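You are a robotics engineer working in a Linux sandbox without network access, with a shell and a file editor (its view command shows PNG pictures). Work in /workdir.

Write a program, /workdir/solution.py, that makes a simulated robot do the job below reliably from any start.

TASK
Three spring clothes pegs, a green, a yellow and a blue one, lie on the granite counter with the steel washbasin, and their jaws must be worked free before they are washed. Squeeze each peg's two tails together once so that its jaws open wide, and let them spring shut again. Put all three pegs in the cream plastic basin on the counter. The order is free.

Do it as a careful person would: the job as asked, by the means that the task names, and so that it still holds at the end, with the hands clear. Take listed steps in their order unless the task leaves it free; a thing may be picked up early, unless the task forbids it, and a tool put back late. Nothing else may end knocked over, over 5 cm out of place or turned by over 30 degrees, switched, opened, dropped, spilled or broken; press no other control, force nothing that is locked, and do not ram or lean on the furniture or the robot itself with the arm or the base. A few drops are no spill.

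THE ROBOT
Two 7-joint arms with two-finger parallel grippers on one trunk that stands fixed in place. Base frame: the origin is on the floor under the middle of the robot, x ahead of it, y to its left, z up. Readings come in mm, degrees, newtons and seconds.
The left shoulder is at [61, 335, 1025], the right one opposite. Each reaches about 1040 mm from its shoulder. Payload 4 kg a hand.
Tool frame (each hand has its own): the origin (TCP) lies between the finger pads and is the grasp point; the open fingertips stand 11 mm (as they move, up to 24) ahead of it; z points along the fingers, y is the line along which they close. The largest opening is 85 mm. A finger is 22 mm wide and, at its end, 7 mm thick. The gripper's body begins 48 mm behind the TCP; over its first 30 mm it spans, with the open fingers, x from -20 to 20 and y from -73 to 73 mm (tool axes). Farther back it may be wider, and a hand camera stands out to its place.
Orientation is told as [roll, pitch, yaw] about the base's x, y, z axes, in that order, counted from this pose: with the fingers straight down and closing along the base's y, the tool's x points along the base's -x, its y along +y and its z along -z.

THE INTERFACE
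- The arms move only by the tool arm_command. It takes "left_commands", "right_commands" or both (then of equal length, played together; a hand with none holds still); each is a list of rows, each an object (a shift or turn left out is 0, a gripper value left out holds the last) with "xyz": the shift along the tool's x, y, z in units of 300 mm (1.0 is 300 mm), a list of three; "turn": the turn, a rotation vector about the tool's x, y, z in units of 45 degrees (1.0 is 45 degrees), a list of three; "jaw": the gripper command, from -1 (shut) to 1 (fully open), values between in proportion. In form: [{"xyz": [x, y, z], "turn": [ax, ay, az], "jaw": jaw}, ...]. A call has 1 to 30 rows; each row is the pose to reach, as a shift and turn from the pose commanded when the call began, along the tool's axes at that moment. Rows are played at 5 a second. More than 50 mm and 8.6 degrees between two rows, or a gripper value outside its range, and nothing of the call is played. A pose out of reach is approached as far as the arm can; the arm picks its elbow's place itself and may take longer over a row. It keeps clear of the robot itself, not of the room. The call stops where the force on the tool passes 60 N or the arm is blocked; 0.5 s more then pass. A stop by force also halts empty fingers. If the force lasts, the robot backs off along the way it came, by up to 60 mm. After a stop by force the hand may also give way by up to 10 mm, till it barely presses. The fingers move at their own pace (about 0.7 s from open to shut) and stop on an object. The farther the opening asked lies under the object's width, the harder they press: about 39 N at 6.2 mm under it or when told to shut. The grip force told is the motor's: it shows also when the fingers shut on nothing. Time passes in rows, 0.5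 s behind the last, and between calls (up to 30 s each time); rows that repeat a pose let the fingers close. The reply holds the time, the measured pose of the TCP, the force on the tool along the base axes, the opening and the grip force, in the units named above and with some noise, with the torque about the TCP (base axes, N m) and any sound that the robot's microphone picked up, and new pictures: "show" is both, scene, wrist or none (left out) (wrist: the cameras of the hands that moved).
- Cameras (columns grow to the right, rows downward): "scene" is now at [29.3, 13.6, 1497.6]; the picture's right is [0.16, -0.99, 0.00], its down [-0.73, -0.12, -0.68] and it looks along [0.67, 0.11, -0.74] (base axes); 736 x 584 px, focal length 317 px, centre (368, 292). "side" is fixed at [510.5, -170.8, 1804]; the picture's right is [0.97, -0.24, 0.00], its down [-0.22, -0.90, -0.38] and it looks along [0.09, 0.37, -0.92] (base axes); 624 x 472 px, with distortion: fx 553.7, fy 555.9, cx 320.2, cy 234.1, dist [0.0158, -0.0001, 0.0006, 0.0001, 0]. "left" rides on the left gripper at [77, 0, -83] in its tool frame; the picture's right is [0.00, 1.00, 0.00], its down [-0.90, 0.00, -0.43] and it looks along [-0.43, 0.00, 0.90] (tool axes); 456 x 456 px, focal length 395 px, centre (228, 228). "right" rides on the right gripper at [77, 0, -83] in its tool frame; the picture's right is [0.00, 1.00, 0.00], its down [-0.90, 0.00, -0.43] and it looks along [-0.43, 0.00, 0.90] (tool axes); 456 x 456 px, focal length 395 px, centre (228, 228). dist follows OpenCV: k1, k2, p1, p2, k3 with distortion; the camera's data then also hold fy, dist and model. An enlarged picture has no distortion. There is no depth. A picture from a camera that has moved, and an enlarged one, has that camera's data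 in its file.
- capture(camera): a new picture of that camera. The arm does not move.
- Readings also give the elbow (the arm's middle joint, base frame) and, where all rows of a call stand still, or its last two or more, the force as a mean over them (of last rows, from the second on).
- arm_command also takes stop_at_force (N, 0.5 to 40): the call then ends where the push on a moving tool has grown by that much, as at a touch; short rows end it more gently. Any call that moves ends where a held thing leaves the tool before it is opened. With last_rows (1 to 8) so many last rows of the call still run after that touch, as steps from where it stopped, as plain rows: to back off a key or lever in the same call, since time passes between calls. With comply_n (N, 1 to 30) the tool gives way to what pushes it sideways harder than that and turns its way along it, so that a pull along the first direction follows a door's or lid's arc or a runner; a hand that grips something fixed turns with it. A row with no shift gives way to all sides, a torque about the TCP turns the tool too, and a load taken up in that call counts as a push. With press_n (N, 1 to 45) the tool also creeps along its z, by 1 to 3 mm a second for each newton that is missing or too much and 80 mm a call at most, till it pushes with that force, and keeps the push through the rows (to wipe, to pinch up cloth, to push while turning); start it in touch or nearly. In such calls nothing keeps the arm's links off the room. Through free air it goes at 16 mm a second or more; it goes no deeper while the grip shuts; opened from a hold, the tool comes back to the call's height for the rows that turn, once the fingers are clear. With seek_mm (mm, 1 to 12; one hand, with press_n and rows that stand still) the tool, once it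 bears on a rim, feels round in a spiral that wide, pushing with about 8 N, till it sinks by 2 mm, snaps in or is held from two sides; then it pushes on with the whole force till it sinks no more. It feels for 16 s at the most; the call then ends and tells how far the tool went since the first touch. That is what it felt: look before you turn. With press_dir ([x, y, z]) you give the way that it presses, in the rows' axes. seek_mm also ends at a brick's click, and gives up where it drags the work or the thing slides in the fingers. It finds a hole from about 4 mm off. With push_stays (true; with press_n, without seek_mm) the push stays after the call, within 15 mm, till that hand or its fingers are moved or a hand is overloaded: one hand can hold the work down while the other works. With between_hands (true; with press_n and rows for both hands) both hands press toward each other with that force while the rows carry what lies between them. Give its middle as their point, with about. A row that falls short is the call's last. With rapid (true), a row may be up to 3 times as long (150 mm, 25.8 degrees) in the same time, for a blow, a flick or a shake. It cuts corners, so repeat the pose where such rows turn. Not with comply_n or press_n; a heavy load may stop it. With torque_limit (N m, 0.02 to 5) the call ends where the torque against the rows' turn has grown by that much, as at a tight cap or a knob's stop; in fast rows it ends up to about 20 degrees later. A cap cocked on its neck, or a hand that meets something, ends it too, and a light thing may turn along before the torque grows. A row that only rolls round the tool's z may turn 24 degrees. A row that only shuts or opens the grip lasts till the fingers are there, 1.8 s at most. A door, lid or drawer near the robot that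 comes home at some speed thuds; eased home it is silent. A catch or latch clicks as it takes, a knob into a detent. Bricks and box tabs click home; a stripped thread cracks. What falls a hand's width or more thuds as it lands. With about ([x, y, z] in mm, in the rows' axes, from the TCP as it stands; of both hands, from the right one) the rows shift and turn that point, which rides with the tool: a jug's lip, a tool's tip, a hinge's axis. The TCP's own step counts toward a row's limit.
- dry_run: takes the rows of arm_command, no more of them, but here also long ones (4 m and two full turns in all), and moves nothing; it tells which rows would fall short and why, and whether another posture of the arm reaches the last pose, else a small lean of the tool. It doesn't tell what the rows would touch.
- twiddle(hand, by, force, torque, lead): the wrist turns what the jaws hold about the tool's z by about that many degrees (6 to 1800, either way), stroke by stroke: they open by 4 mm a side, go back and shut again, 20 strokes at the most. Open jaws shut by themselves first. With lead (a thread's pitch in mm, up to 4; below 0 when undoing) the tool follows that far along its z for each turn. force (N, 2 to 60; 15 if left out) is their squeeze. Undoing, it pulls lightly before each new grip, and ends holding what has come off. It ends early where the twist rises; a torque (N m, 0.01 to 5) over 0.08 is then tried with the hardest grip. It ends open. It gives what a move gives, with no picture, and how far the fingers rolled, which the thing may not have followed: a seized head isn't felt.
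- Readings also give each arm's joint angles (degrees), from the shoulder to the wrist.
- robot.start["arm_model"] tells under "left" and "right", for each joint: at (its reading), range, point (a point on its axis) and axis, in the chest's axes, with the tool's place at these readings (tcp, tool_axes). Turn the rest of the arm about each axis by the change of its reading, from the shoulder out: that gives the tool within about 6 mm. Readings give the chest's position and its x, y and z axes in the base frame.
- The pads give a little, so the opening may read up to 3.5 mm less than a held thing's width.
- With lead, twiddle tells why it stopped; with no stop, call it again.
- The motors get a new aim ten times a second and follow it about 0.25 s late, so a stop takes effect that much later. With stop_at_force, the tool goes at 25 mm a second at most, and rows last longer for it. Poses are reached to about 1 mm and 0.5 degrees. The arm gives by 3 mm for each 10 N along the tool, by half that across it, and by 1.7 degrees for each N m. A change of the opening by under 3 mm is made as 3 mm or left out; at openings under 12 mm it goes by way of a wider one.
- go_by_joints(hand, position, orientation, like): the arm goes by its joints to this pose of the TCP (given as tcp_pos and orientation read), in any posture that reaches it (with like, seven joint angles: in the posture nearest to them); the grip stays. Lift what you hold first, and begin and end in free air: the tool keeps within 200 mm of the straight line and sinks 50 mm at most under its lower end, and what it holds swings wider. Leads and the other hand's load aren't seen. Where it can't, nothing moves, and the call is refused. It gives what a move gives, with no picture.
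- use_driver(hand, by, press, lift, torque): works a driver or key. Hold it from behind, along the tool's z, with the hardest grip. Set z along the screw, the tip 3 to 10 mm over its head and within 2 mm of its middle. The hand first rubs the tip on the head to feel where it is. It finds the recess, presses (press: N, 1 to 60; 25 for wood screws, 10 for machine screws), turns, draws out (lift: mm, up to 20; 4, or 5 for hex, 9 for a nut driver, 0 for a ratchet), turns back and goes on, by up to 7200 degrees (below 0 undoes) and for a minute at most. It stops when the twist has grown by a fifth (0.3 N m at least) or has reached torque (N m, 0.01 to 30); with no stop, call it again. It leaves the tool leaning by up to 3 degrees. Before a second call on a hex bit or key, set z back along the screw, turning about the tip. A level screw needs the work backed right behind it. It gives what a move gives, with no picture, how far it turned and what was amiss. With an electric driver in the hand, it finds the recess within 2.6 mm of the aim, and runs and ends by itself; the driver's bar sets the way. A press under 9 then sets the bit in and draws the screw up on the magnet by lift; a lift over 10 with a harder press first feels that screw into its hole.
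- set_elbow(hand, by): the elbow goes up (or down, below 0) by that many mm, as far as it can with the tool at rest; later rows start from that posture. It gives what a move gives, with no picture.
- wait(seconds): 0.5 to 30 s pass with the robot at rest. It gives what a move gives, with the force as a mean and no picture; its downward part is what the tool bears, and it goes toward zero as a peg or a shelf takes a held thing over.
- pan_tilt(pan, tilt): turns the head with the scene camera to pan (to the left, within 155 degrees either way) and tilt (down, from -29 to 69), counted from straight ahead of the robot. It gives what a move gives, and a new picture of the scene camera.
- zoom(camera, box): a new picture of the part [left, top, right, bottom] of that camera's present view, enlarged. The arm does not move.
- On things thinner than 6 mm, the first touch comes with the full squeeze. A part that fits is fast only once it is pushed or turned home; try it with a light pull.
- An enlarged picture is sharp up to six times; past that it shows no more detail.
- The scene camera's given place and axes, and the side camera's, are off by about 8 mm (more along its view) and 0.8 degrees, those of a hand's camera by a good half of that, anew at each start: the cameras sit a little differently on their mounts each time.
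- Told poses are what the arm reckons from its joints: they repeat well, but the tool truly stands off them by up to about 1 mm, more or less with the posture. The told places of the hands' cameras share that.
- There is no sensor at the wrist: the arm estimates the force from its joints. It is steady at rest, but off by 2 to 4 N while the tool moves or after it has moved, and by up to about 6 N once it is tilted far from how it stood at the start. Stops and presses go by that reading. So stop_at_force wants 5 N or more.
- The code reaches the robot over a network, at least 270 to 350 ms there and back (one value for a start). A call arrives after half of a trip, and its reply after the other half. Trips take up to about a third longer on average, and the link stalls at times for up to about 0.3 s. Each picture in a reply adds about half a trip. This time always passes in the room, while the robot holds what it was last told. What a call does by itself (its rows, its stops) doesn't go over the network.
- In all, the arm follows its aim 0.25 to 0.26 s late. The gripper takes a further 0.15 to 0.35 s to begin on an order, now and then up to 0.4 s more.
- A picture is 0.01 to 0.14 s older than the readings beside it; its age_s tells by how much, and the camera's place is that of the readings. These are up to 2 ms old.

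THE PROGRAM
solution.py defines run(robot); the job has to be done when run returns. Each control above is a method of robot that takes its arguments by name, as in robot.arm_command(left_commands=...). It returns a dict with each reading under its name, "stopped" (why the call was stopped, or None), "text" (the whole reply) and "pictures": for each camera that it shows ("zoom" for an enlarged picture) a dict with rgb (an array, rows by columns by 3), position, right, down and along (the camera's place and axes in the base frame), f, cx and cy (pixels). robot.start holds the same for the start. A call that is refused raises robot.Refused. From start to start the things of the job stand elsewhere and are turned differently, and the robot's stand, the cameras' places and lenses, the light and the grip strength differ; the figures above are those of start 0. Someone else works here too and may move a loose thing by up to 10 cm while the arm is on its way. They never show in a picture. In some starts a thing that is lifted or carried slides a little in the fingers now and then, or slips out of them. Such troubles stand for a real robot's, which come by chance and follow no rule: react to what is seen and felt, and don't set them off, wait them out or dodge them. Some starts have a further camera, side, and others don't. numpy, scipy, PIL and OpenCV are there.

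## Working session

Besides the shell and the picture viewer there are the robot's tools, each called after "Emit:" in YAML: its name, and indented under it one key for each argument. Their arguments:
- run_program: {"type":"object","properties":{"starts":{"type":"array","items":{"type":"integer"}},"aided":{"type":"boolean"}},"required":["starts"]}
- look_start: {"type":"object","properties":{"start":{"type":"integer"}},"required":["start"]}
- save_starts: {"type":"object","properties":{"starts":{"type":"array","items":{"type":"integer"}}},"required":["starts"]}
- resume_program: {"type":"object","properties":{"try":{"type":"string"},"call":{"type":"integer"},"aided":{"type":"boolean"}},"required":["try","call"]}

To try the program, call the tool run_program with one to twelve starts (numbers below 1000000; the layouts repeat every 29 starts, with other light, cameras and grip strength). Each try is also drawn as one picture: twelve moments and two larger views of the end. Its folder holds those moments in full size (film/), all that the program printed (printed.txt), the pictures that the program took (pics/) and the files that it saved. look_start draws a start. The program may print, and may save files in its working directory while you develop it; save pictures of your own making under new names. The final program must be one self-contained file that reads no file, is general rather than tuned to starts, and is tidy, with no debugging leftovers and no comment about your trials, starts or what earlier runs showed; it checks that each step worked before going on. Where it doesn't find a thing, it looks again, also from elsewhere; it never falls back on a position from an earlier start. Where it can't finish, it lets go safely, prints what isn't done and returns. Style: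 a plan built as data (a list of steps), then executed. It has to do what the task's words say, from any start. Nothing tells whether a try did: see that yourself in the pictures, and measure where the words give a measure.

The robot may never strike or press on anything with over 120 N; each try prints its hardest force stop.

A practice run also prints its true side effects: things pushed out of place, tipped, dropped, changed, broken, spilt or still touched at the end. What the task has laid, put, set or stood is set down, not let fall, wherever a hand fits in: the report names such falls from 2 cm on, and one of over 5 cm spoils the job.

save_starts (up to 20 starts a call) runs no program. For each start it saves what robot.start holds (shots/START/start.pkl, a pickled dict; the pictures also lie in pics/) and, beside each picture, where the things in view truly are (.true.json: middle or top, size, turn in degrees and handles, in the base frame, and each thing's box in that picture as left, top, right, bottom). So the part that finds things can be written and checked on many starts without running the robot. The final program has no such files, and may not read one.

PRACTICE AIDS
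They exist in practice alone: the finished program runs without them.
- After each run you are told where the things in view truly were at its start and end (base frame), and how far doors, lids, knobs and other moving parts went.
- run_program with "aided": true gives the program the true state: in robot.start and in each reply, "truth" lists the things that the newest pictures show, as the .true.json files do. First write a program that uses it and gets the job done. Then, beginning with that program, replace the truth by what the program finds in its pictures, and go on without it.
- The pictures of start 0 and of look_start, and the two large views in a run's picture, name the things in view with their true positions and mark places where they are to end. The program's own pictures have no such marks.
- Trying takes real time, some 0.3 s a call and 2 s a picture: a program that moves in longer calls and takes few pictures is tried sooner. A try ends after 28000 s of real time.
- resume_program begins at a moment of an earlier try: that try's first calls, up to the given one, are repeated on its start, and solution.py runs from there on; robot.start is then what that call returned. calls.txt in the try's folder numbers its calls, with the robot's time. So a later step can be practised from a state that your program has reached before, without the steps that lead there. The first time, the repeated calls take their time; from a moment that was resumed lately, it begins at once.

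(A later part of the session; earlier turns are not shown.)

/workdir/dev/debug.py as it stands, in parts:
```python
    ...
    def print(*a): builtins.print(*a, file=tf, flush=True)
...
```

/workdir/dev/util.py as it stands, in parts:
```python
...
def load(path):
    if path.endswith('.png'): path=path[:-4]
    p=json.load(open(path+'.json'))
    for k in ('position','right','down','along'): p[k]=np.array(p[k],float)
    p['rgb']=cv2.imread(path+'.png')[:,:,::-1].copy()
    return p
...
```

View /workdir/v/a.png

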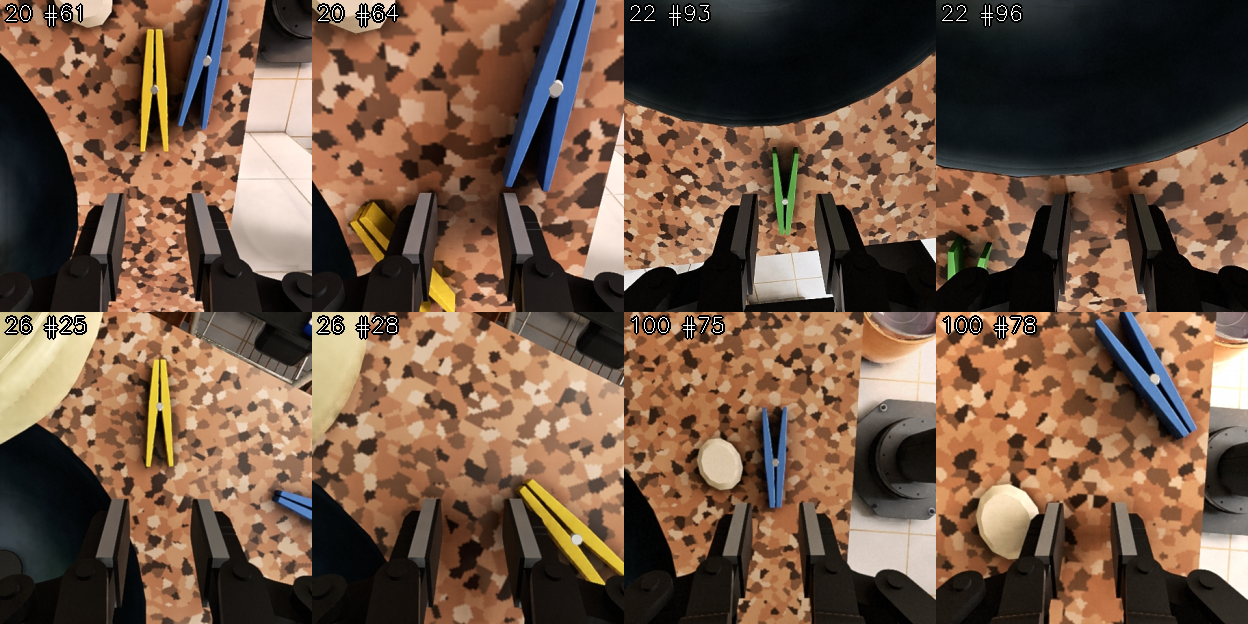

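Emit:
run_program:
  starts: [2900,2901,2903,2905,2906,2907,2908,2909,2910,2911,2912,2919]

```text
start 2900: the program ran to its end; ended at 259 s after 111 calls; force stops 0; side effects: none; picture: runs/021_start2900/film.png
truly, at the start (base frame, mm): clothes peg jaw middle [503.0, 311.0, 866.0], turned to -0.0 degrees (shut 0.0, open 17.0); clothes peg middle [506.0, 302.0, 866.0], turned -167.0 degrees; small basin middle [815.0, 12.0, 913.0], turned -90.0 degrees; clothes peg jaw middle [514.0, 5.0, 866.0], turned to -0.0 degrees (shut 0.0, open 17.0); clothes peg middle [509.0, -3.0, 866.0], turned 137.0 degrees; clothes peg jaw middle [522.0, 179.0, 866.0], turned to -0.0 degrees (shut 0.0, open 17.0); clothes peg middle [515.0, 186.0, 866.0], turned 40.0 degrees; body lotion bottle middle [550.0, 460.0, 933.0], turned -40.0 degrees; nail brush middle [597.0, 384.0, 888.0], turned -28.0 degrees; soap sliver middle [575.0, 87.0, 863.0], turned -60.0 degrees; hand wash bottle middle [625.0, 462.0, 918.0], turned -10.0 degrees
truly, at the end (base frame, mm): clothes peg jaw middle [840.0, 5.0, 870.0], turned to -0.0 degrees (shut 0.0, open 17.0); clothes peg middle [837.0, -4.0, 870.0], turned 151.0 degrees; small basin middle [815.0, 12.0, 913.0], turned -90.0 degrees; clothes peg jaw middle [846.0, 25.0, 870.0], turned to -0.0 degrees (shut 0.0, open 17.0); clothes peg middle [843.0, 16.0, 870.0], turned 158.0 degrees; clothes peg jaw middle [827.0, -18.0, 870.0], turned to -0.0 degrees (shut 0.0, open 17.0); clothes peg middle [829.0, -9.0, 870.0], turned -23.0 degrees; soap sliver middle [575.0, 87.0, 863.0], turned -60.0 degrees; lid middle [1044.0, 38.0, 1090.0], turned -65.0 degrees; disinfectant bottle middle [1044.0, 38.0, 979.0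], turned -65.0 degrees; washbasin tap middle [807.0, 430.0, 1071.0], turned to 0.0 degrees (shut 0.0, open 120.0); nail brush middle [597.0, 384.0, 888.0], turned -28.0 degrees; hand wash pump middle [625.0, 459.0, 1000.0], slid to -0.0 (shut 0.0, open 13.0); sponge middle [1065.0, 148.0, 894.0]; round soap cake middle [735.0, 436.0, 905.0], turned -90.0 degrees; body lotion pump middle [547.0, 456.0, 1030.0], slid to -0.0 (shut 0.0, open 13.0)
truly, parts that move: clothes peg jaw turns from 0 (shut) to 17 (open) degrees: -0 at the start, -0 to 1.1 on the way, 1.1 at the end; clothes peg jaw turns from 0 (shut) to 17 (open) degrees: -0 at the start, -0 to 17 on the way, -0 at the end; clothes peg jaw turns from 0 (shut) to 17 (open) degrees: -0 at the start, -0 to -0 on the way, -0 at the end; body lotion pump slides from 0 (shut) to 13 (open) mm: -0 at the start, -0 to -0 on the way, -0 at the end; hand wash pump slides from 0 (shut) to 13 (open) mm: -0 at the start, -0 to -0 on the way, -0 at the end; clothes peg jaw turns from 0 (shut) to 17 (open) degrees: -0 at the start, -0 to -0 on the way, -0 at the end; clothes peg jaw turns from 0 (shut) to 17 (open) degrees: -0 at the start, -0 to -0 on the way, -0 at the end; clothes peg jaw turns from 0 (shut) to 17 (open) degrees: -0 at the start, -0 to -0 on the way, -0 at the end
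The tails of the yellow peg were squeezed together to 7.9 mm.
The tails of the blue peg were squeezed together to 7.9 mm.
The tails of the green peg were squeezed together to 7.9 mm.
All three pegs are squeezed and lie in the basin.

start 2901: the program ran to its end; ended at 435 s after 163 calls; force stops 0; side effects: none; picture: runs/021_start2901/film.png
truly, at the start (base frame, mm): clothes peg jaw middle [500.0, 280.0, 866.0], turned to -0.0 degrees (shut 0.0, open 17.0); clothes peg middle [493.0, 273.0, 866.0], turned 128.0 degrees; small basin middle [815.0, 12.0, 913.0], turned -90.0 degrees; clothes peg jaw middle [593.0, -5.0, 866.0], turned to -0.0 degrees (shut 0.0, open 17.0); clothes peg middle [600.0, 0.0, 866.0], turned -62.0 degrees; clothes peg jaw middle [525.0, -26.0, 866.0], turned to -0.0 degrees (shut 0.0, open 17.0); clothes peg middle [515.0, -25.0, 866.0], turned 79.0 degrees; body lotion pump middle [547.0, 456.0, 1030.0], slid to -0.0 (shut 0.0, open 13.0); soap sliver middle [575.0, 87.0, 863.0], turned -60.0 degrees; hand wash pump middle [625.0, 459.0, 1000.0], slid to -0.0 (shut 0.0, open 13.0); body lotion bottle middle [550.0, 460.0, 933.0], turned -40.0 degrees; nail brush middle [597.0, 384.0, 888.0], turned -28.0 degrees; hand wash bottle middle [625.0, 462.0, 918.0], turned -10.0 degrees
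truly, at the end (base frame, mm): clothes peg jaw middle [832.0, -22.0, 870.0], turned to -0.0 degrees (shut 0.0, open 17.0); clothes peg middle [833.0, -12.0, 870.0], turned -13.0 degrees; small basin middle [815.0, 12.0, 913.0], turned -90.0 degrees; clothes peg jaw middle [838.0, -4.0, 870.0], turned to -0.0 degrees (shut 0.0, open 17.0); clothes peg middle [840.0, 5.0, 870.0], turned -23.0 degrees; clothes peg jaw middle [842.0, 24.0, 870.0], turned to -0.0 degrees (shut 0.0, open 17.0); clothes peg middle [841.0, 14.0, 870.0], turned 163.0 degrees; soap sliver middle [575.0, 87.0, 863.0], turned -60.0 degrees; lid middle [1044.0, 38.0, 1090.0], turned -65.0 degrees; disinfectant bottle middle [1044.0, 38.0, 979.0], turned -65.0 degrees; washbasin tap middle [807.0, 430.0, 1071.0], turned to 0.0 degrees (shut 0.0, open 120.0); nail brush middle [597.0, 384.0, 888.0], turned -28.0 degrees; hand wash pump middle [625.0, 459.0, 1000.0], slid to -0.0 (shut 0.0, open 13.0); sponge middle [1065.0, 148.0, 894.0]; body lotion pump middle [547.0, 456.0, 1030.0], slid to -0.0 (shut 0.0, open 13.0); round soap cake middle [735.0, 436.0, 905.0], turned -90.0 degrees
truly, parts that move: clothes peg jaw turns from 0 (shut) to 17 (open) degrees: -0 at the start, -0 to -0 on the way, -0 at the end; clothes peg jaw turns from 0 (shut) to 17 (open) degrees: -0 at the start, -0 to -0 on the way, -0 at the end; clothes peg jaw turns from 0 (shut) to 17 (open) degrees: -0 at the start, -0 to -0 on the way, -0 at the end; body lotion pump slides from 0 (shut) to 13 (open) mm: -0 at the start, -0 to -0 on the way, -0 at the end; hand wash pump slides from 0 (shut) to 13 (open) mm: -0 at the start, -0 to -0 on the way, -0 at the end; clothes peg jaw turns from 0 (shut) to 17 (open) degrees: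 -0 at the start, -0 to -0 on the way, -0 at the end; clothes peg jaw turns from 0 (shut) to 17 (open) degrees: 17 at the start, 17 to 17 on the way, 17 at the end; clothes peg jaw turns from 0 (shut) to 17 (open) degrees: -0 at the start, -0 to -0 on the way, -0 at the end
squeeze: the yellow peg is not between the fingers
The tails of the blue peg were squeezed together to 7.9 mm.
The tails of the green peg were squeezed together to 8.5 mm.
make_room: the yellow peg is not where it was
The tails of the yellow peg were squeezed together to 7.9 mm.
All three pegs are squeezed and lie in the basin.

start 2903: the program ran to its end; ended at 405 s after 159 calls; force stops 0; side effects: none; picture: runs/021_start2903/film.png
truly, at the start (base frame, mm): clothes peg jaw middle [508.0, 227.0, 866.0], turned to -0.0 degrees (shut 0.0, open 17.0); clothes peg middle [499.0, 224.0, 866.0], turned 106.0 degrees; small basin middle [815.0, 62.0, 913.0], turned -90.0 degrees; clothes peg jaw middle [568.0, 41.0, 866.0], turned to -0.0 degrees (shut 0.0, open 17.0); clothes peg middle [576.0, 46.0, 866.0], turned -66.0 degrees; clothes peg jaw middle [525.0, 122.0, 866.0], turned to -0.0 degrees (shut 0.0, open 17.0); clothes peg middle [515.0, 123.0, 866.0], turned 75.0 degrees; body lotion pump middle [547.0, 506.0, 1030.0], slid to -0.0 (shut 0.0, open 13.0); soap sliver middle [575.0, 137.0, 863.0], turned -60.0 degrees; hand wash pump middle [625.0, 509.0, 1000.0], slid to -0.0 (shut 0.0, open 13.0); body lotion bottle middle [550.0, 510.0, 933.0], turned -40.0 degrees; nail brush middle [597.0, 434.0, 888.0], turned -28.0 degrees
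truly, at the end (base frame, mm): clothes peg jaw middle [833.0, 30.0, 870.0], turned to -0.0 degrees (shut 0.0, open 17.0); clothes peg middle [835.0, 39.0, 870.0], turned -16.0 degrees; small basin middle [815.0, 62.0, 913.0], turned -90.0 degrees; clothes peg jaw middle [823.0, 55.0, 870.0], turned to -0.0 degrees (shut 0.0, open 17.0); clothes peg middle [825.0, 64.0, 870.0], turned -22.0 degrees; clothes peg jaw middle [849.0, 72.0, 870.0], turned to -0.0 degrees (shut 0.0, open 17.0); clothes peg middle [847.0, 63.0, 870.0], turned 159.0 degrees; soap sliver middle [575.0, 137.0, 863.0], turned -60.0 degrees; lid middle [1044.0, 88.0, 1090.0], turned -65.0 degrees; disinfectant bottle middle [1044.0, 88.0, 979.0], turned -65.0 degrees; wooden spatula middle [905.0, -300.0, 1032.0], turned -85.0 degrees; soap box middle [965.0, -272.0, 1050.0], turned -80.0 degrees; washbasin tap middle [807.0, 480.0, 1071.0], turned to 0.0 degrees (shut 0.0, open 120.0)
truly, parts that move: clothes peg jaw turns from 0 (shut) to 17 (open) degrees: -0 at the start, -0 to -0 on the way, -0 at the end; clothes peg jaw turns from 0 (shut) to 17 (open) degrees: -0 at the start, -0 to -0 on the way, -0 at the end; clothes peg jaw turns from 0 (shut) to 17 (open) degrees: -0 at the start, -0 to 17 on the way, -0 at the end; body lotion pump slides from 0 (shut) to 13 (open) mm: -0 at the start, -0 to -0 on the way, -0 at the end; hand wash pump slides from 0 (shut) to 13 (open) mm: -0 at the start, -0 to -0 on the way, -0 at the end; washbasin tap turns from 0 (shut) to 120 (open) degrees: 0 at the start, 0 to 0 on the way, 0 at the end; clothes peg jaw turns from 0 (shut) to 17 (open) degrees: -0 at the start, -0 to -0 on the way, -0 at the end; clothes peg jaw turns from 0 (shut) to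 17 (open) degrees: 17 at the start, 17 to 17 on the way, 17 at the end
squeeze: the yellow peg is not between the fingers
The tails of the yellow peg were squeezed together to 8.3 mm.
put_in_basin: the peg has slipped out
The tails of the blue peg were squeezed together to 8.3 mm.
The tails of the green peg were squeezed together to 8.3 mm.
All three pegs are squeezed and lie in the basin.

start 2905: the program ran to its end; ended at 252 s after 111 calls; force stops 0; side effects: none; picture: runs/021_start2905/film.png
truly, at the start (base frame, mm): clothes peg jaw middle [542.0, 162.0, 866.0], turned to -0.0 degrees (shut 0.0, open 17.0); clothes peg middle [549.0, 169.0, 866.0], turned -49.0 degrees; small basin middle [815.0, 12.0, 913.0], turned -90.0 degrees; clothes peg jaw middle [611.0, -20.0, 866.0], turned to -0.0 degrees (shut 0.0, open 17.0); clothes peg middle [610.0, -10.0, 866.0], turned -5.0 degrees; clothes peg jaw middle [507.0, 43.0, 866.0], turned to -0.0 degrees (shut 0.0, open 17.0); clothes peg middle [498.0, 46.0, 866.0], turned 65.0 degrees; body lotion pump middle [547.0, 456.0, 1030.0], slid to -0.0 (shut 0.0, open 13.0); soap sliver middle [575.0, 87.0, 863.0], turned -60.0 degrees; hand wash pump middle [624.0, 459.0, 1000.0], slid to -0.0 (shut 0.0, open 13.0); body lotion bottle middle [550.0, 460.0, 933.0], turned -40.0 degrees; nail brush middle [597.0, 384.0, 888.0], turned -28.0 degrees; hand wash bottle middle [625.0, 462.0, 918.0], turned -10.0 degrees
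truly, at the end (base frame, mm): clothes peg jaw middle [828.0, -18.0, 870.0], turned to -0.0 degrees (shut 0.0, open 17.0); clothes peg middle [831.0, -9.0, 870.0], turned -25.0 degrees; small basin middle [815.0, 12.0, 913.0], turned -90.0 degrees; clothes peg jaw middle [842.0, 13.0, 870.0], turned to -0.0 degrees (shut 0.0, open 17.0); clothes peg middle [845.0, 22.0, 870.0], turned -27.0 degrees; clothes peg jaw middle [823.0, 4.0, 877.0], turned to -0.0 degrees (shut 0.0, open 17.0); clothes peg middle [825.0, 12.0, 872.0], turned -24.0 degrees; soap sliver middle [575.0, 87.0, 863.0], turned -60.0 degrees; lid middle [1044.0, 38.0, 1090.0], turned -65.0 degrees; disinfectant bottle middle [1044.0, 38.0, 979.0], turned -65.0 degrees; washbasin tap middle [807.0, 430.0, 1071.0], turned to 0.0 degrees (shut 0.0, open 120.0); nail brush middle [597.0, 384.0, 888.0], turned -28.0 degrees; hand wash pump middle [624.0, 459.0, 1000.0], slid to -0.0 (shut 0.0, open 13.0); sponge middle [1065.0, 148.0, 894.0]; body lotion pump middle [547.0, 456.0, 1030.0], slid to -0.0 (shut 0.0, open 13.0); round soap cake middle [735.0, 436.0, 905.0], turned -90.0 degrees
truly, parts that move: clothes peg jaw turns from 0 (shut) to 17 (open) degrees: -0 at the start, -0 to -0 on the way, -0 at the end; clothes peg jaw turns from 0 (shut) to 17 (open) degrees: -0 at the start, -0 to -0 on the way, -0 at the end; clothes peg jaw turns from 0 (shut) to 17 (open) degrees: -0 at the start, -0 to -0 on the way, -0 at the end; body lotion pump slides from 0 (shut) to 13 (open) mm: -0 at the start, -0 to -0 on the way, -0 at the end; hand wash pump slides from 0 (shut) to 13 (open) mm: -0 at the start, -0 to -0 on the way, -0 at the end; washbasin tap turns from 0 (shut) to 120 (open) degrees: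 0 at the start, 0 to 0 on the way, 0 at the end; clothes peg jaw turns from 0 (shut) to 17 (open) degrees: 17 at the start, 17 to 17 on the way, 17 at the end; clothes peg jaw turns from 0 (shut) to 17 (open) degrees: -0 at the start, -0 to -0 on the way, -0 at the end
The tails of the yellow peg were squeezed together to 8.0 mm.
The tails of the green peg were squeezed together to 8.0 mm.
The tails of the blue peg were squeezed together to 8.0 mm.
All three pegs are squeezed and lie in the basin.

start 2906: the program ran to its end; ended at 256 s after 111 calls; force stops 0; side effects: none; picture: runs/021_start2906/film.png
truly, at the start (base frame, mm): clothes peg jaw middle [568.0, 286.0, 866.0], turned to -0.0 degrees (shut 0.0, open 17.0); clothes peg middle [569.0, 276.0, 866.0], turned -179.0 degrees; small basin middle [815.0, 12.0, 913.0], turned -90.0 degrees; clothes peg jaw middle [550.0, 16.0, 866.0], turned to -0.0 degrees (shut 0.0, open 17.0); clothes peg middle [560.0, 15.0, 866.0], turned -103.0 degrees; clothes peg jaw middle [491.0, 31.0, 866.0], turned to -0.0 degrees (shut 0.0, open 17.0); clothes peg middle [500.0, 36.0, 866.0], turned -70.0 degrees; soap sliver middle [575.0, 87.0, 863.0], turned -60.0 degrees; body lotion pump middle [547.0, 456.0, 1030.0], slid to -0.0 (shut 0.0, open 13.0)
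truly, at the end (base frame, mm): clothes peg jaw middle [845.0, 7.0, 870.0], turned to -0.0 degrees (shut 0.0, open 17.0); clothes peg middle [842.0, -2.0, 870.0], turned 157.0 degrees; small basin middle [815.0, 12.0, 913.0], turned -90.0 degrees; clothes peg jaw middle [844.0, 14.0, 870.0], turned to -0.0 degrees (shut 0.0, open 17.0); clothes peg middle [846.0, 23.0, 870.0], turned -24.0 degrees; clothes peg jaw middle [832.0, -19.0, 870.0], turned to -0.0 degrees (shut 0.0, open 17.0); clothes peg middle [835.0, -10.0, 870.0], turned -24.0 degrees; soap sliver middle [575.0, 87.0, 863.0], turned -60.0 degrees; lid middle [1044.0, 38.0, 1090.0], turned -65.0 degrees; disinfectant bottle middle [1044.0, 38.0, 979.0], turned -65.0 degrees; washbasin tap middle [807.0, 430.0, 1071.0], turned to 0.0 degrees (shut 0.0, open 120.0); nail brush middle [597.0, 384.0, 888.0], turned -28.0 degrees; hand wash pump middle [624.0, 459.0, 1000.0], slid to -0.0 (shut 0.0, open 13.0); sponge middle [1065.0, 148.0, 894.0]; round soap cake middle [735.0, 436.0, 905.0], turned -90.0 degrees; body lotion pump middle [547.0, 456.0, 1030.0], slid to -0.0 (shut 0.0, open 13.0)
truly, parts that move: clothes peg jaw turns from 0 (shut) to 17 (open) degrees: -0 at the start, -0 to -0 on the way, -0 at the end; clothes peg jaw turns from 0 (shut) to 17 (open) degrees: -0 at the start, -0 to -0 on the way, -0 at the end; clothes peg jaw turns from 0 (shut) to 17 (open) degrees: -0 at the start, -0 to -0 on the way, -0 at the end; body lotion pump slides from 0 (shut) to 13 (open) mm: -0 at the start, -0 to -0 on the way, -0 at the end; hand wash pump slides from 0 (shut) to 13 (open) mm: -0 at the start, -0 to -0 on the way, -0 at the end; washbasin tap turns from 0 (shut) to 120 (open) degrees: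 0 at the start, 0 to 0 on the way, 0 at the end; clothes peg jaw turns from 0 (shut) to 17 (open) degrees: 17 at the start, 17 to 17 on the way, 17 at the end; clothes peg jaw turns from 0 (shut) to 17 (open) degrees: -0 at the start, -0 to -0 on the way, -0 at the end
The tails of the yellow peg were squeezed together to 8.2 mm.
The tails of the blue peg were squeezed together to 8.2 mm.
The tails of the green peg were squeezed together to 8.2 mm.
All three pegs are squeezed and lie in the basin.

start 2907: the program ran to its end; ended at 276 s after 113 calls; force stops 0; side effects: none; picture: runs/021_start2907/film.png
truly, at the start (base frame, mm): clothes peg jaw middle [552.0, 230.0, 866.0], turned to -0.0 degrees (shut 0.0, open 17.0); clothes peg middle [553.0, 240.0, 866.0], turned -17.0 degrees; small basin middle [815.0, 12.0, 913.0], turned -90.0 degrees; clothes peg jaw middle [623.0, 31.0, 866.0], turned to -0.0 degrees (shut 0.0, open 17.0); clothes peg middle [630.0, 36.0, 866.0], turned -63.0 degrees; clothes peg jaw middle [581.0, -20.0, 866.0], turned to -0.0 degrees (shut 0.0, open 17.0); clothes peg middle [582.0, -29.0, 866.0], turned 178.0 degrees; body lotion pump middle [547.0, 456.0, 1030.0], slid to -0.0 (shut 0.0, open 13.0); soap sliver middle [575.0, 87.0, 863.0], turned -60.0 degrees
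truly, at the end (base frame, mm): clothes peg jaw middle [824.0, 11.0, 876.0], turned to -0.0 degrees (shut 0.0, open 17.0); clothes peg middle [822.0, 12.0, 867.0], turned -17.0 degrees; small basin middle [815.0, 12.0, 913.0], turned -90.0 degrees; clothes peg jaw middle [842.0, 17.0, 870.0], turned to -0.0 degrees (shut 0.0, open 17.0); clothes peg middle [845.0, 26.0, 870.0], turned -23.0 degrees; clothes peg jaw middle [838.0, -4.0, 870.0], turned to -0.0 degrees (shut 0.0, open 17.0); clothes peg middle [836.0, -13.0, 870.0], turned 159.0 degrees; soap sliver middle [575.0, 87.0, 863.0], turned -60.0 degrees; lid middle [1044.0, 38.0, 1090.0], turned -65.0 degrees; disinfectant bottle middle [1044.0, 38.0, 979.0], turned -65.0 degrees; washbasin tap middle [807.0, 430.0, 1071.0], turned to 0.0 degrees (shut 0.0, open 120.0); nail brush middle [597.0, 384.0, 888.0], turned -28.0 degrees; hand wash pump middle [625.0, 459.0, 1000.0], slid to -0.0 (shut 0.0, open 13.0); sponge middle [1065.0, 148.0, 894.0]; round soap cake middle [735.0, 436.0, 905.0], turned -90.0 degrees; body lotion pump middle [547.0, 456.0, 1030.0], slid to -0.0 (shut 0.0, open 13.0)
truly, parts that move: clothes peg jaw turns from 0 (shut) to 17 (open) degrees: -0 at the start, -0 to -0 on the way, -0 at the end; clothes peg jaw turns from 0 (shut) to 17 (open) degrees: -0 at the start, -0 to 17 on the way, -0 at the end; clothes peg jaw turns from 0 (shut) to 17 (open) degrees: -0 at the start, -0 to -0 on the way, -0 at the end; body lotion pump slides from 0 (shut) to 13 (open) mm: -0 at the start, -0 to -0 on the way, -0 at the end; washbasin tap turns from 0 (shut) to 120 (open) degrees: 0 at the start, 0 to 0 on the way, 0 at the end; hand wash pump slides from 0 (shut) to 13 (open) mm: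 -0 at the start, -0 to -0 on the way, -0 at the end; clothes peg jaw turns from 0 (shut) to 17 (open) degrees: -0 at the start, -0 to -0 on the way, -0 at the end; clothes peg jaw turns from 0 (shut) to 17 (open) degrees: -0 at the start, -0 to -0 on the way, -0 at the end
The tails of the yellow peg were squeezed together to 8.4 mm.
The tails of the blue peg were squeezed together to 8.4 mm.
The tails of the green peg were squeezed together to 8.4 mm.
All three pegs are squeezed and lie in the basin.

start 2908: the program ran to its end; ended at 295 s after 115 calls; force stops 0; side effects: none; picture: runs/021_start2908/film.png
truly, at the start (base frame, mm): clothes peg jaw middle [533.0, 114.0, 866.0], turned to -0.0 degrees (shut 0.0, open 17.0); clothes peg middle [523.0, 113.0, 866.0], turned 92.0 degrees; small basin middle [815.0, 12.0, 913.0], turned -90.0 degrees; clothes peg jaw middle [614.0, 9.0, 866.0], turned to -0.0 degrees (shut 0.0, open 17.0); clothes peg middle [604.0, 10.0, 866.0], turned 80.0 degrees; clothes peg jaw middle [539.0, 34.0, 866.0], turned to -0.0 degrees (shut 0.0, open 17.0); clothes peg middle [536.0, 24.0, 866.0], turned 157.0 degrees; body lotion pump middle [547.0, 456.0, 1030.0], slid to -0.0 (shut 0.0, open 13.0); soap sliver middle [575.0, 87.0, 863.0], turned -60.0 degrees; hand wash pump middle [625.0, 459.0, 1000.0], slid to -0.0 (shut 0.0, open 13.0); body lotion bottle middle [550.0, 460.0, 933.0], turned -40.0 degrees; nail brush middle [597.0, 384.0, 888.0], turned -28.0 degrees; hand wash bottle middle [625.0, 462.0, 918.0], turned -10.0 degrees
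truly, at the end (base frame, mm): clothes peg jaw middle [838.0, 7.0, 881.0], turned to -0.0 degrees (shut 0.0, open 17.0); clothes peg middle [836.0, -2.0, 881.0], turned 157.0 degrees; small basin middle [815.0, 12.0, 913.0], turned -90.0 degrees; clothes peg jaw middle [847.0, 25.0, 870.0], turned to -0.0 degrees (shut 0.0, open 17.0); clothes peg middle [844.0, 16.0, 870.0], turned 154.0 degrees; clothes peg jaw middle [832.0, 1.0, 870.0], turned to -0.0 degrees (shut 0.0, open 17.0); clothes peg middle [829.0, -9.0, 870.0], turned 158.0 degrees; soap sliver middle [575.0, 87.0, 863.0], turned -60.0 degrees; lid middle [1044.0, 38.0, 1090.0], turned -65.0 degrees; disinfectant bottle middle [1044.0, 38.0, 979.0], turned -65.0 degrees; washbasin tap middle [807.0, 430.0, 1071.0], turned to 0.0 degrees (shut 0.0, open 120.0); nail brush middle [597.0, 384.0, 888.0], turned -28.0 degrees; hand wash pump middle [625.0, 459.0, 1000.0], slid to -0.0 (shut 0.0, open 13.0); sponge middle [1065.0, 148.0, 894.0]; body lotion pump middle [547.0, 456.0, 1030.0], slid to -0.0 (shut 0.0, open 13.0); round soap cake middle [735.0, 436.0, 905.0], turned -90.0 degrees
truly, parts that move: clothes peg jaw turns from 0 (shut) to 17 (open) degrees: -0 at the start, -0 to -0 on the way, -0 at the end; clothes peg jaw turns from 0 (shut) to 17 (open) degrees: -0 at the start, -0 to -0 on the way, -0 at the end; clothes peg jaw turns from 0 (shut) to 17 (open) degrees: -0 at the start, -0 to -0 on the way, -0 at the end; body lotion pump slides from 0 (shut) to 13 (open) mm: -0 at the start, -0 to -0 on the way, -0 at the end; hand wash pump slides from 0 (shut) to 13 (open) mm: -0 at the start, -0 to -0 on the way, -0 at the end; clothes peg jaw turns from 0 (shut) to 17 (open) degrees: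 17 at the start, 17 to 17 on the way, 17 at the end; clothes peg jaw turns from 0 (shut) to 17 (open) degrees: -0 at the start, -0 to -0 on the way, -0 at the end; clothes peg jaw turns from 0 (shut) to 17 (open) degrees: -0 at the start, -0 to -0 on the way, -0 at the end
The tails of the yellow peg were squeezed together to 8.0 mm.
The tails of the blue peg were squeezed together to 8.0 mm.
The tails of the green peg were squeezed together to 8.0 mm.
All three pegs are squeezed and lie in the basin.

start 2909: the program ran to its end; ended at 339 s after 141 calls; force stops 0; side effects: none; picture: runs/021_start2909/film.png
truly, at the start (base frame, mm): clothes peg jaw middle [575.0, 273.0, 866.0], turned to -0.0 degrees (shut 0.0, open 17.0); clothes peg middle [567.0, 268.0, 866.0], turned 114.0 degrees; small basin middle [815.0, 62.0, 913.0], turned -90.0 degrees; clothes peg jaw middle [640.0, 75.0, 866.0], turned to -0.0 degrees (shut 0.0, open 17.0); clothes peg middle [648.0, 70.0, 866.0], turned -129.0 degrees; clothes peg jaw middle [558.0, 41.0, 866.0], turned to -0.0 degrees (shut 0.0, open 17.0); clothes peg middle [550.0, 36.0, 866.0], turned 112.0 degrees; body lotion pump middle [547.0, 506.0, 1030.0], slid to -0.0 (shut 0.0, open 13.0); soap sliver middle [575.0, 137.0, 863.0], turned -60.0 degrees; hand wash pump middle [625.0, 509.0, 1000.0], slid to -0.0 (shut 0.0, open 13.0); body lotion bottle middle [550.0, 510.0, 933.0], turned -40.0 degrees; nail brush middle [597.0, 434.0, 888.0], turned -28.0 degrees; hand wash bottle middle [625.0, 512.0, 918.0], turned -10.0 degrees
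truly, at the end (base frame, mm): clothes peg jaw middle [802.0, 66.0, 870.0], turned to -0.0 degrees (shut 0.0, open 17.0); clothes peg middle [803.0, 76.0, 870.0], turned -15.0 degrees; small basin middle [815.0, 62.0, 913.0], turned -90.0 degrees; clothes peg jaw middle [847.0, 74.0, 870.0], turned to -0.0 degrees (shut 0.0, open 17.0); clothes peg middle [844.0, 65.0, 870.0], turned 156.0 degrees; clothes peg jaw middle [829.0, 40.0, 870.0], turned to -0.0 degrees (shut 0.0, open 17.0); clothes peg middle [827.0, 31.0, 870.0], turned 157.0 degrees; soap sliver middle [575.0, 137.0, 863.0], turned -60.0 degrees; disinfectant bottle middle [1044.0, 88.0, 979.0], turned -65.0 degrees; wooden spatula middle [905.0, -300.0, 1032.0], turned -85.0 degrees; soap box middle [965.0, -272.0, 1050.0], turned -80.0 degrees
truly, parts that move: clothes peg jaw turns from 0 (shut) to 17 (open) degrees: -0 at the start, -0 to 17 on the way, 17 at the end; clothes peg jaw turns from 0 (shut) to 17 (open) degrees: -0 at the start, -0 to -0 on the way, -0 at the end; clothes peg jaw turns from 0 (shut) to 17 (open) degrees: -0 at the start, -0 to -0 on the way, -0 at the end; body lotion pump slides from 0 (shut) to 13 (open) mm: -0 at the start, -0 to -0 on the way, -0 at the end; hand wash pump slides from 0 (shut) to 13 (open) mm: -0 at the start, -0 to -0 on the way, -0 at the end; clothes peg jaw turns from 0 (shut) to 17 (open) degrees: 17 at the start, 17 to 17 on the way, 17 at the end; clothes peg jaw turns from 0 (shut) to 17 (open) degrees: -0 at the start, -0 to -0 on the way, -0 at the end; clothes peg jaw turns from 0 (shut) to 17 (open) degrees: -0 at the start, -0 to -0 on the way, -0 at the end
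The tails of the yellow peg were squeezed together to 8.4 mm.
The tails of the blue peg were squeezed together to 8.0 mm.
The tails of the green peg were squeezed together to 8.4 mm.
put_in_basin: the green peg does not stay in its place
All three pegs are squeezed and lie in the basin.

start 2910: the program ran to its end; ended at 257 s after 111 calls; force stops 0; side effects: none; picture: runs/021_start2910/film.png
truly, at the start (base frame, mm): clothes peg jaw middle [521.0, 182.0, 866.0], turned to -0.0 degrees (shut 0.0, open 17.0); clothes peg middle [531.0, 181.0, 866.0], turned -104.0 degrees; small basin middle [815.0, 62.0, 913.0], turned -90.0 degrees; clothes peg jaw middle [608.0, 21.0, 866.0], turned to -0.0 degrees (shut 0.0, open 17.0); clothes peg middle [603.0, 29.0, 866.0], turned 24.0 degrees; clothes peg jaw middle [512.0, 85.0, 866.0], turned to -0.0 degrees (shut 0.0, open 17.0); clothes peg middle [521.0, 88.0, 866.0], turned -83.0 degrees; soap sliver middle [575.0, 137.0, 863.0], turned -60.0 degrees
truly, at the end (base frame, mm): clothes peg jaw middle [818.0, 60.0, 867.0], turned to -0.0 degrees (shut 0.0, open 17.0); clothes peg middle [817.0, 60.0, 876.0], turned -24.0 degrees; small basin middle [815.0, 62.0, 913.0], turned -90.0 degrees; clothes peg jaw middle [844.0, 64.0, 870.0], turned to -0.0 degrees (shut 0.0, open 17.0); clothes peg middle [846.0, 74.0, 870.0], turned -19.0 degrees; clothes peg jaw middle [831.0, 31.0, 870.0], turned to -0.0 degrees (shut 0.0, open 17.0); clothes peg middle [833.0, 41.0, 870.0], turned -19.0 degrees; soap sliver middle [575.0, 137.0, 863.0], turned -60.0 degrees; lid middle [1044.0, 88.0, 1090.0], turned -65.0 degrees; disinfectant bottle middle [1044.0, 88.0, 979.0], turned -65.0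 degrees; wooden spatula middle [905.0, -300.0, 1032.0], turned -85.0 degrees; soap box middle [965.0, -272.0, 1050.0], turned -80.0 degrees; washbasin tap middle [807.0, 480.0, 1071.0], turned to 0.0 degrees (shut 0.0, open 120.0)
truly, parts that move: clothes peg jaw turns from 0 (shut) to 17 (open) degrees: -0 at the start, -0 to -0 on the way, -0 at the end; clothes peg jaw turns from 0 (shut) to 17 (open) degrees: -0 at the start, -0 to 17 on the way, -0 at the end; clothes peg jaw turns from 0 (shut) to 17 (open) degrees: -0 at the start, -0 to -0 on the way, -0 at the end; hand wash pump slides from 0 (shut) to 13 (open) mm: -0 at the start, -0 to -0 on the way, -0 at the end; clothes peg jaw turns from 0 (shut) to 17 (open) degrees: -0 at the start, -0 to -0 on the way, -0 at the end; clothes peg jaw turns from 0 (shut) to 17 (open) degrees: -0 at the start, -0 to -0 on the way, -0 at the end; clothes peg jaw turns from 0 (shut) to 17 (open) degrees: -0 at the start, -0 to -0 on the way, -0 at the end; clothes peg jaw turns from 0 (shut) to 17 (open) degrees: -0 at the start, -0 to -0 on the way, -0 at the end
The tails of the yellow peg were squeezed together to 8.0 mm.
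The tails of the blue peg were squeezed together to 8.5 mm.
The tails of the green peg were squeezed together to 8.0 mm.
All three pegs are squeezed and lie in the basin.

start 2911: the program ran to its end; ended at 330 s after 140 calls; force stops 0; side effects: none; picture: runs/021_start2911/film.png
truly, at the start (base frame, mm): clothes peg jaw middle [484.0, 208.0, 866.0], turned to -0.0 degrees (shut 0.0, open 17.0); clothes peg middle [494.0, 209.0, 866.0], turned -89.0 degrees; small basin middle [815.0, 12.0, 913.0], turned -90.0 degrees; clothes peg jaw middle [585.0, -4.0, 866.0], turned to -0.0 degrees (shut 0.0, open 17.0); clothes peg middle [580.0, 4.0, 866.0], turned 29.0 degrees; clothes peg jaw middle [515.0, 9.0, 866.0], turned to -0.0 degrees (shut 0.0, open 17.0); clothes peg middle [525.0, 10.0, 866.0], turned -90.0 degrees; body lotion pump middle [547.0, 456.0, 1030.0], slid to -0.0 (shut 0.0, open 13.0); soap sliver middle [575.0, 87.0, 863.0], turned -60.0 degrees
truly, at the end (base frame, mm): clothes peg jaw middle [843.0, 6.0, 870.0], turned to -0.0 degrees (shut 0.0, open 17.0); clothes peg middle [840.0, -4.0, 870.0], turned 158.0 degrees; small basin middle [815.0, 12.0, 913.0], turned -90.0 degrees; clothes peg jaw middle [848.0, 20.0, 870.0], turned to -0.0 degrees (shut 0.0, open 17.0); clothes peg middle [842.0, 12.0, 870.0], turned -25.0 degrees; clothes peg jaw middle [833.0, -20.0, 870.0], turned to -0.0 degrees (shut 0.0, open 17.0); clothes peg middle [836.0, -11.0, 870.0], turned -23.0 degrees; soap sliver middle [575.0, 87.0, 863.0], turned -60.0 degrees; lid middle [1044.0, 38.0, 1090.0], turned -65.0 degrees; disinfectant bottle middle [1044.0, 38.0, 979.0], turned -65.0 degrees; washbasin tap middle [807.0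, 430.0, 1071.0], turned to 0.0 degrees (shut 0.0, open 120.0); nail brush middle [597.0, 384.0, 888.0], turned -28.0 degrees; hand wash pump middle [625.0, 459.0, 1000.0], slid to -0.0 (shut 0.0, open 13.0); sponge middle [1065.0, 148.0, 894.0]; body lotion pump middle [547.0, 456.0, 1030.0], slid to -0.0 (shut 0.0, open 13.0); round soap cake middle [735.0, 436.0, 905.0], turned -90.0 degrees
truly, parts that move: clothes peg jaw turns from 0 (shut) to 17 (open) degrees: -0 at the start, -0 to -0 on the way, -0 at the end; clothes peg jaw turns from 0 (shut) to 17 (open) degrees: -0 at the start, -0 to -0 on the way, -0 at the end; clothes peg jaw turns from 0 (shut) to 17 (open) degrees: -0 at the start, -0 to -0 on the way, -0 at the end; body lotion pump slides from 0 (shut) to 13 (open) mm: -0 at the start, -0 to -0 on the way, -0 at the end; hand wash pump slides from 0 (shut) to 13 (open) mm: -0 at the start, -0 to -0 on the way, -0 at the end; clothes peg jaw turns from 0 (shut) to 17 (open) degrees: 17 at the start, 17 to 17 on the way, 17 at the end; clothes peg jaw turns from 0 (shut) to 17 (open) degrees: -0 at the start, -0 to -0 on the way, -0 at the end; clothes peg jaw turns from 0 (shut) to 17 (open) degrees: -0 at the start, -0 to -0 on the way, -0 at the end
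The tails of the yellow peg were squeezed together to 8.4 mm.
put_in_basin: the peg has slipped out
The tails of the blue peg were squeezed together to 8.1 mm.
The tails of the green peg were squeezed together to 8.4 mm.
All three pegs are squeezed and lie in the basin.

start 2912: the program ran to its end; ended at 273 s after 113 calls; force stops 0; side effects: none; picture: runs/021_start2912/film.png
truly, at the start (base frame, mm): clothes peg jaw middle [556.0, 261.0, 866.0], turned to -0.0 degrees (shut 0.0, open 17.0); clothes peg middle [555.0, 251.0, 866.0], turned 169.0 degrees; small basin middle [815.0, 12.0, 913.0], turned -90.0 degrees; clothes peg jaw middle [533.0, 170.0, 866.0], turned to -0.0 degrees (shut 0.0, open 17.0); clothes peg middle [540.0, 177.0, 866.0], turned -52.0 degrees; clothes peg jaw middle [529.0, -14.0, 866.0], turned to -0.0 degrees (shut 0.0, open 17.0); clothes peg middle [534.0, -21.0, 866.0], turned -150.0 degrees; body lotion pump middle [547.0, 456.0, 1030.0], slid to -0.0 (shut 0.0, open 13.0); hand wash pump middle [624.0, 459.0, 1000.0], slid to -0.0 (shut 0.0, open 13.0); body lotion bottle middle [550.0, 460.0, 933.0], turned -40.0 degrees; soap sliver middle [575.0, 87.0, 863.0], turned -60.0 degrees; nail brush middle [597.0, 384.0, 888.0], turned -28.0 degrees; hand wash bottle middle [625.0, 462.0, 918.0], turned -10.0 degrees
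truly, at the end (base frame, mm): clothes peg jaw middle [841.0, 3.0, 870.0], turned to -0.0 degrees (shut 0.0, open 17.0); clothes peg middle [838.0, -6.0, 870.0], turned 156.0 degrees; small basin middle [815.0, 12.0, 913.0], turned -90.0 degrees; clothes peg jaw middle [827.0, -18.0, 870.0], turned to -0.0 degrees (shut 0.0, open 17.0); clothes peg middle [831.0, -9.0, 870.0], turned -29.0 degrees; clothes peg jaw middle [842.0, 22.0, 870.0], turned to -0.0 degrees (shut 0.0, open 17.0); clothes peg middle [840.0, 13.0, 870.0], turned 160.0 degrees; soap sliver middle [575.0, 87.0, 863.0], turned -60.0 degrees; lid middle [1044.0, 38.0, 1090.0], turned -65.0 degrees; disinfectant bottle middle [1044.0, 38.0, 979.0], turned -65.0 degrees; washbasin tap middle [807.0, 430.0, 1071.0], turned to 0.0 degrees (shut 0.0, open 120.0); nail brush middle [597.0, 384.0, 888.0], turned -28.0 degrees; hand wash pump middle [624.0, 459.0, 1000.0], slid to -0.0 (shut 0.0, open 13.0); sponge middle [1065.0, 148.0, 894.0]; round soap cake middle [735.0, 436.0, 905.0], turned -90.0 degrees; body lotion pump middle [547.0, 456.0, 1030.0], slid to -0.0 (shut 0.0, open 13.0)
truly, parts that move: clothes peg jaw turns from 0 (shut) to 17 (open) degrees: -0 at the start, -0 to -0 on the way, -0 at the end; clothes peg jaw turns from 0 (shut) to 17 (open) degrees: -0 at the start, -0 to -0 on the way, -0 at the end; clothes peg jaw turns from 0 (shut) to 17 (open) degrees: -0 at the start, -0 to -0 on the way, -0 at the end; body lotion pump slides from 0 (shut) to 13 (open) mm: -0 at the start, -0 to -0 on the way, -0 at the end; hand wash pump slides from 0 (shut) to 13 (open) mm: -0 at the start, -0 to -0 on the way, -0 at the end; washbasin tap turns from 0 (shut) to 120 (open) degrees: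 0 at the start, 0 to 0 on the way, 0 at the end; clothes peg jaw turns from 0 (shut) to 17 (open) degrees: 17 at the start, 17 to 17 on the way, 17 at the end; clothes peg jaw turns from 0 (shut) to 17 (open) degrees: -0 at the start, -0 to -0 on the way, -0 at the end
The tails of the blue peg were squeezed together to 8.1 mm.
The tails of the yellow peg were squeezed together to 8.3 mm.
The tails of the green peg were squeezed together to 8.1 mm.
All three pegs are squeezed and lie in the basin.

start 2919: the program ran to its end; ended at 247 s after 109 calls; force stops 0; side effects: none; picture: runs/021_start2919/film.png
truly, at the start (base frame, mm): clothes peg jaw middle [519.0, 334.0, 866.0], turned to -0.0 degrees (shut 0.0, open 17.0); clothes peg middle [516.0, 343.0, 866.0], turned 8.0 degrees; small basin middle [815.0, 62.0, 913.0], turned -90.0 degrees; clothes peg jaw middle [611.0, 99.0, 866.0], turned to -0.0 degrees (shut 0.0, open 17.0); clothes peg middle [610.0, 89.0, 866.0], turned 165.0 degrees; clothes peg jaw middle [522.0, 10.0, 866.0], turned to -0.0 degrees (shut 0.0, open 17.0); clothes peg middle [527.0, 18.0, 866.0], turned -38.0 degrees; soap sliver middle [575.0, 137.0, 863.0], turned -60.0 degrees; body lotion pump middle [547.0, 506.0, 1030.0], slid to -0.0 (shut 0.0, open 13.0)
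truly, at the end (base frame, mm): clothes peg jaw middle [823.0, 54.0, 881.0], turned to -0.0 degrees (shut 0.0, open 17.0); clothes peg middle [825.0, 63.0, 881.0], turned -18.0 degrees; small basin middle [815.0, 62.0, 913.0], turned -90.0 degrees; clothes peg jaw middle [841.0, 72.0, 870.0], turned to -0.0 degrees (shut 0.0, open 17.0); clothes peg middle [840.0, 62.0, 870.0], turned 167.0 degrees; clothes peg jaw middle [832.0, 34.0, 870.0], turned to -0.0 degrees (shut 0.0, open 17.0); clothes peg middle [834.0, 43.0, 870.0], turned -19.0 degrees; soap sliver middle [575.0, 137.0, 863.0], turned -60.0 degrees; disinfectant bottle middle [1044.0, 88.0, 979.0], turned -65.0 degrees; wooden spatula middle [905.0, -300.0, 1032.0], turned -85.0 degrees; soap box middle [965.0, -272.0, 1050.0], turned -80.0 degrees; washbasin tap middle [807.0, 480.0, 1071.0], turned to 0.0 degrees (shut 0.0, open 120.0)
truly, parts that move: clothes peg jaw turns from 0 (shut) to 17 (open) degrees: -0 at the start, -0 to -0 on the way, -0 at the end; clothes peg jaw turns from 0 (shut) to 17 (open) degrees: -0 at the start, -0 to -0 on the way, -0 at the end; clothes peg jaw turns from 0 (shut) to 17 (open) degrees: -0 at the start, -0 to -0 on the way, -0 at the end; body lotion pump slides from 0 (shut) to 13 (open) mm: -0 at the start, -0 to -0 on the way, -0 at the end; washbasin tap turns from 0 (shut) to 120 (open) degrees: 0 at the start, 0 to 0 on the way, 0 at the end; hand wash pump slides from 0 (shut) to 13 (open) mm: -0 at the start, -0 to -0 on the way, -0 at the end; clothes peg jaw turns from 0 (shut) to 17 (open) degrees: 17 at the start, 17 to 17 on the way, 17 at the end; clothes peg jaw turns from 0 (shut) to 17 (open) degrees: -0 at the start, -0 to -0 on the way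, -0 at the end
The tails of the yellow peg were squeezed together to 8.4 mm.
The tails of the blue peg were squeezed together to 8.0 mm.
The tails of the green peg were squeezed together to 8.4 mm.
All three pegs are squeezed and lie in the basin.
```

```bash
cd /workdir; python - <<'EOF'
import glob,cv2,numpy as np,json
ims=[]
for s in [2900,2901,2903,2905,2906,2907,2908,2909,2910,2911,2912,2919]:
    f=sorted(glob.glob(f'runs/021_start{s}/pics/*_left.png'))[-1]
    im=cv2.imread(f); im=cv2.resize(im[90:290,110:310],(200,200),interpolation=cv2.INTER_CUBIC)
    cv2.putText(im,str(s),(4,18),0,0.55,(0,0,0),4); cv2.putText(im,str(s),(4,18),0,0.55,(255,255,255),1); ims.append(im)
cv2.imwrite('v/b.png',np.vstack([np.hstack(ims[i:i+6]) for i in (0,6)]))
for s in (2901,2909):
    print(s)
    for f in sorted(glob.glob(f'runs/021_start{s}/pics/*_left.json'))[7:]:
        j=json.load(open(f)); a=np.array(j['along'])
        print('  ',f[-13:-10],np.round(j['position']).astype(int),'yaw',round(np.degrees(np.arctan2(a[1],a[0]))),'tilt',round(np.degrees(np.arccos(-a[2]))),end=';')
    print()
EOF
```

```text
2901
   022 [ 720  231 1269] yaw -8 tilt 5;   025 [ 541   50 1209] yaw -4 tilt 19;   030 [ 615  -36 1038] yaw 118 tilt 25;   034 [616 -39 968] yaw 117 tilt 26;   041 [ 561  341 1259] yaw -171 tilt 1;   044 [ 540  241 1259] yaw -117 tilt 1;   047 [ 580  121 1159] yaw 170 tilt 25;   049 [ 571   90 1259] yaw 176 tilt 0;   052 [ 551   19 1259] yaw 108 tilt 1;   054 [ 721   50 1239] yaw -19 tilt 10;   057 [ 720  231 1269] yaw -7 tilt 5;   060 [ 541   50 1210] yaw -5 tilt 19;   065 [ 528   14 1038] yaw -102 tilt 25;   068 [526  14 968] yaw -101 tilt 25;   072 [ 526   15 1038] yaw -101 tilt 25;   079 [ 521  -13 1058] yaw -103 tilt 1;   082 [517 -44 997] yaw -102 tilt 2;   089 [ 817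   31 1122] yaw 161 tilt 2;   095 [ 817   30 1124] yaw 158 tilt 2;   101 [ 471  309 1038] yaw -52 tilt 25;   103 [471 308 968] yaw -52 tilt 25;   108 [ 471  308 1038] yaw -52 tilt 25;   111 [ 480  296 1057] yaw -51 tilt 6;   114 [466 315 991] yaw -55 tilt 5;   121 [ 810   -2 1126] yaw -13 tilt 2;   126 [ 812   -1 1126] yaw -10 tilt 1;   131 [ 687  -10 1069] yaw 159 tilt 5;   139 [ 529  -14 1048] yaw 159 tilt 5;   144 [ 560  341 1259] yaw 165 tilt 0;   146 [ 540  241 1259] yaw -117 tilt 0;   149 [ 580  120 1159] yaw 170 tilt 26;   151 [ 571   90 1259] yaw 166 tilt 1;   153 [ 551   20 1259] yaw 130 tilt 0;   155 [ 721   50 1240] yaw -18 tilt 9;   160 [ 633   78 1054] yaw -73 tilt 16;   162 [ 639   31 1001] yaw -73 tilt 16;   167 [ 636   76 1054] yaw -73 tilt 16;   170 [ 633   69 1043] yaw -78 tilt 25;   172 [639  15 999] yaw -78 tilt 25;   179 [ 778   30 1133] yaw -23 tilt 10;   184 [ 775   30 1133] yaw -22 tilt 11;   189 [ 561  340 1259] yaw 178 tilt 1;   191 [ 540  241 1259] yaw -139 tilt 0;   193 [ 580  120 1159] yaw 169 tilt 26;   195 [ 571   90 1259] yaw 160 tilt 0;   198 [ 551   19 1259] yaw 93 tilt 0;   200 [ 721   50 1240] yaw -18 tilt 9;
2909
   024 [ 633   62 1053] yaw 52 tilt 15;   028 [662  97 998] yaw 52 tilt 15;   033 [ 634   62 1052] yaw 52 tilt 15;   036 [ 636   63 1059] yaw 63 tilt 1;   039 [655  87 995] yaw 52 tilt 2;   047 [ 829   72 1123] yaw 158 tilt 5;   053 [ 829   73 1122] yaw 162 tilt 4;   060 [ 538   77 1037] yaw -69 tilt 25;   063 [538  76 968] yaw -68 tilt 25;   068 [ 538   76 1038] yaw -68 tilt 25;   074 [ 548   51 1058] yaw -68 tilt 1;   077 [562  20 996] yaw -68 tilt 1;   084 [ 819   45 1121] yaw 160 tilt 5;   090 [ 819   44 1122] yaw 161 tilt 5;   096 [ 554  308 1037] yaw -65 tilt 25;   099 [552 307 967] yaw -66 tilt 26;   103 [ 553  307 1038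] yaw -66 tilt 26;   107 [ 557  301 1058] yaw -67 tilt 5;   109 [ 558  292 1057] yaw -67 tilt 5;   111 [ 556  301 1056] yaw -65 tilt 6;   113 [ 559  293 1056] yaw -65 tilt 6;   115 [ 555  300 1057] yaw -64 tilt 5;   120 [ 560  341 1259] yaw -173 tilt 0;   123 [ 540  240 1259] yaw -155 tilt 0;   125 [ 580  121 1159] yaw 170 tilt 25;   127 [ 570   90 1259] yaw 164 tilt 0;   130 [ 550   20 1259] yaw 78 tilt 0;   132 [ 720   50 1239] yaw -19 tilt 10;   137 [ 556  300 1057] yaw -67 tilt 5;   139 [ 560  293 1057] yaw -67 tilt 5;   141 [ 556  301 1056] yaw -64 tilt 6;   144 [546 322 991] yaw -64 tilt 6;   150 [ 812   62 1118] yaw 156 tilt 4;   156 [ 815   63 1116] yaw 160 tilt 5;   162 [ 561  340 1259] yaw 152 tilt 0;   164 [ 540  241 1259] yaw -131 tilt 1;   166 [ 580  120 1158] yaw 169 tilt 26;   169 [ 571   90 1259] yaw -172 tilt 0;   171 [ 551   19 1259] yaw 116 tilt 1;   173 [ 720   50 1239] yaw -19 tilt 10;
```

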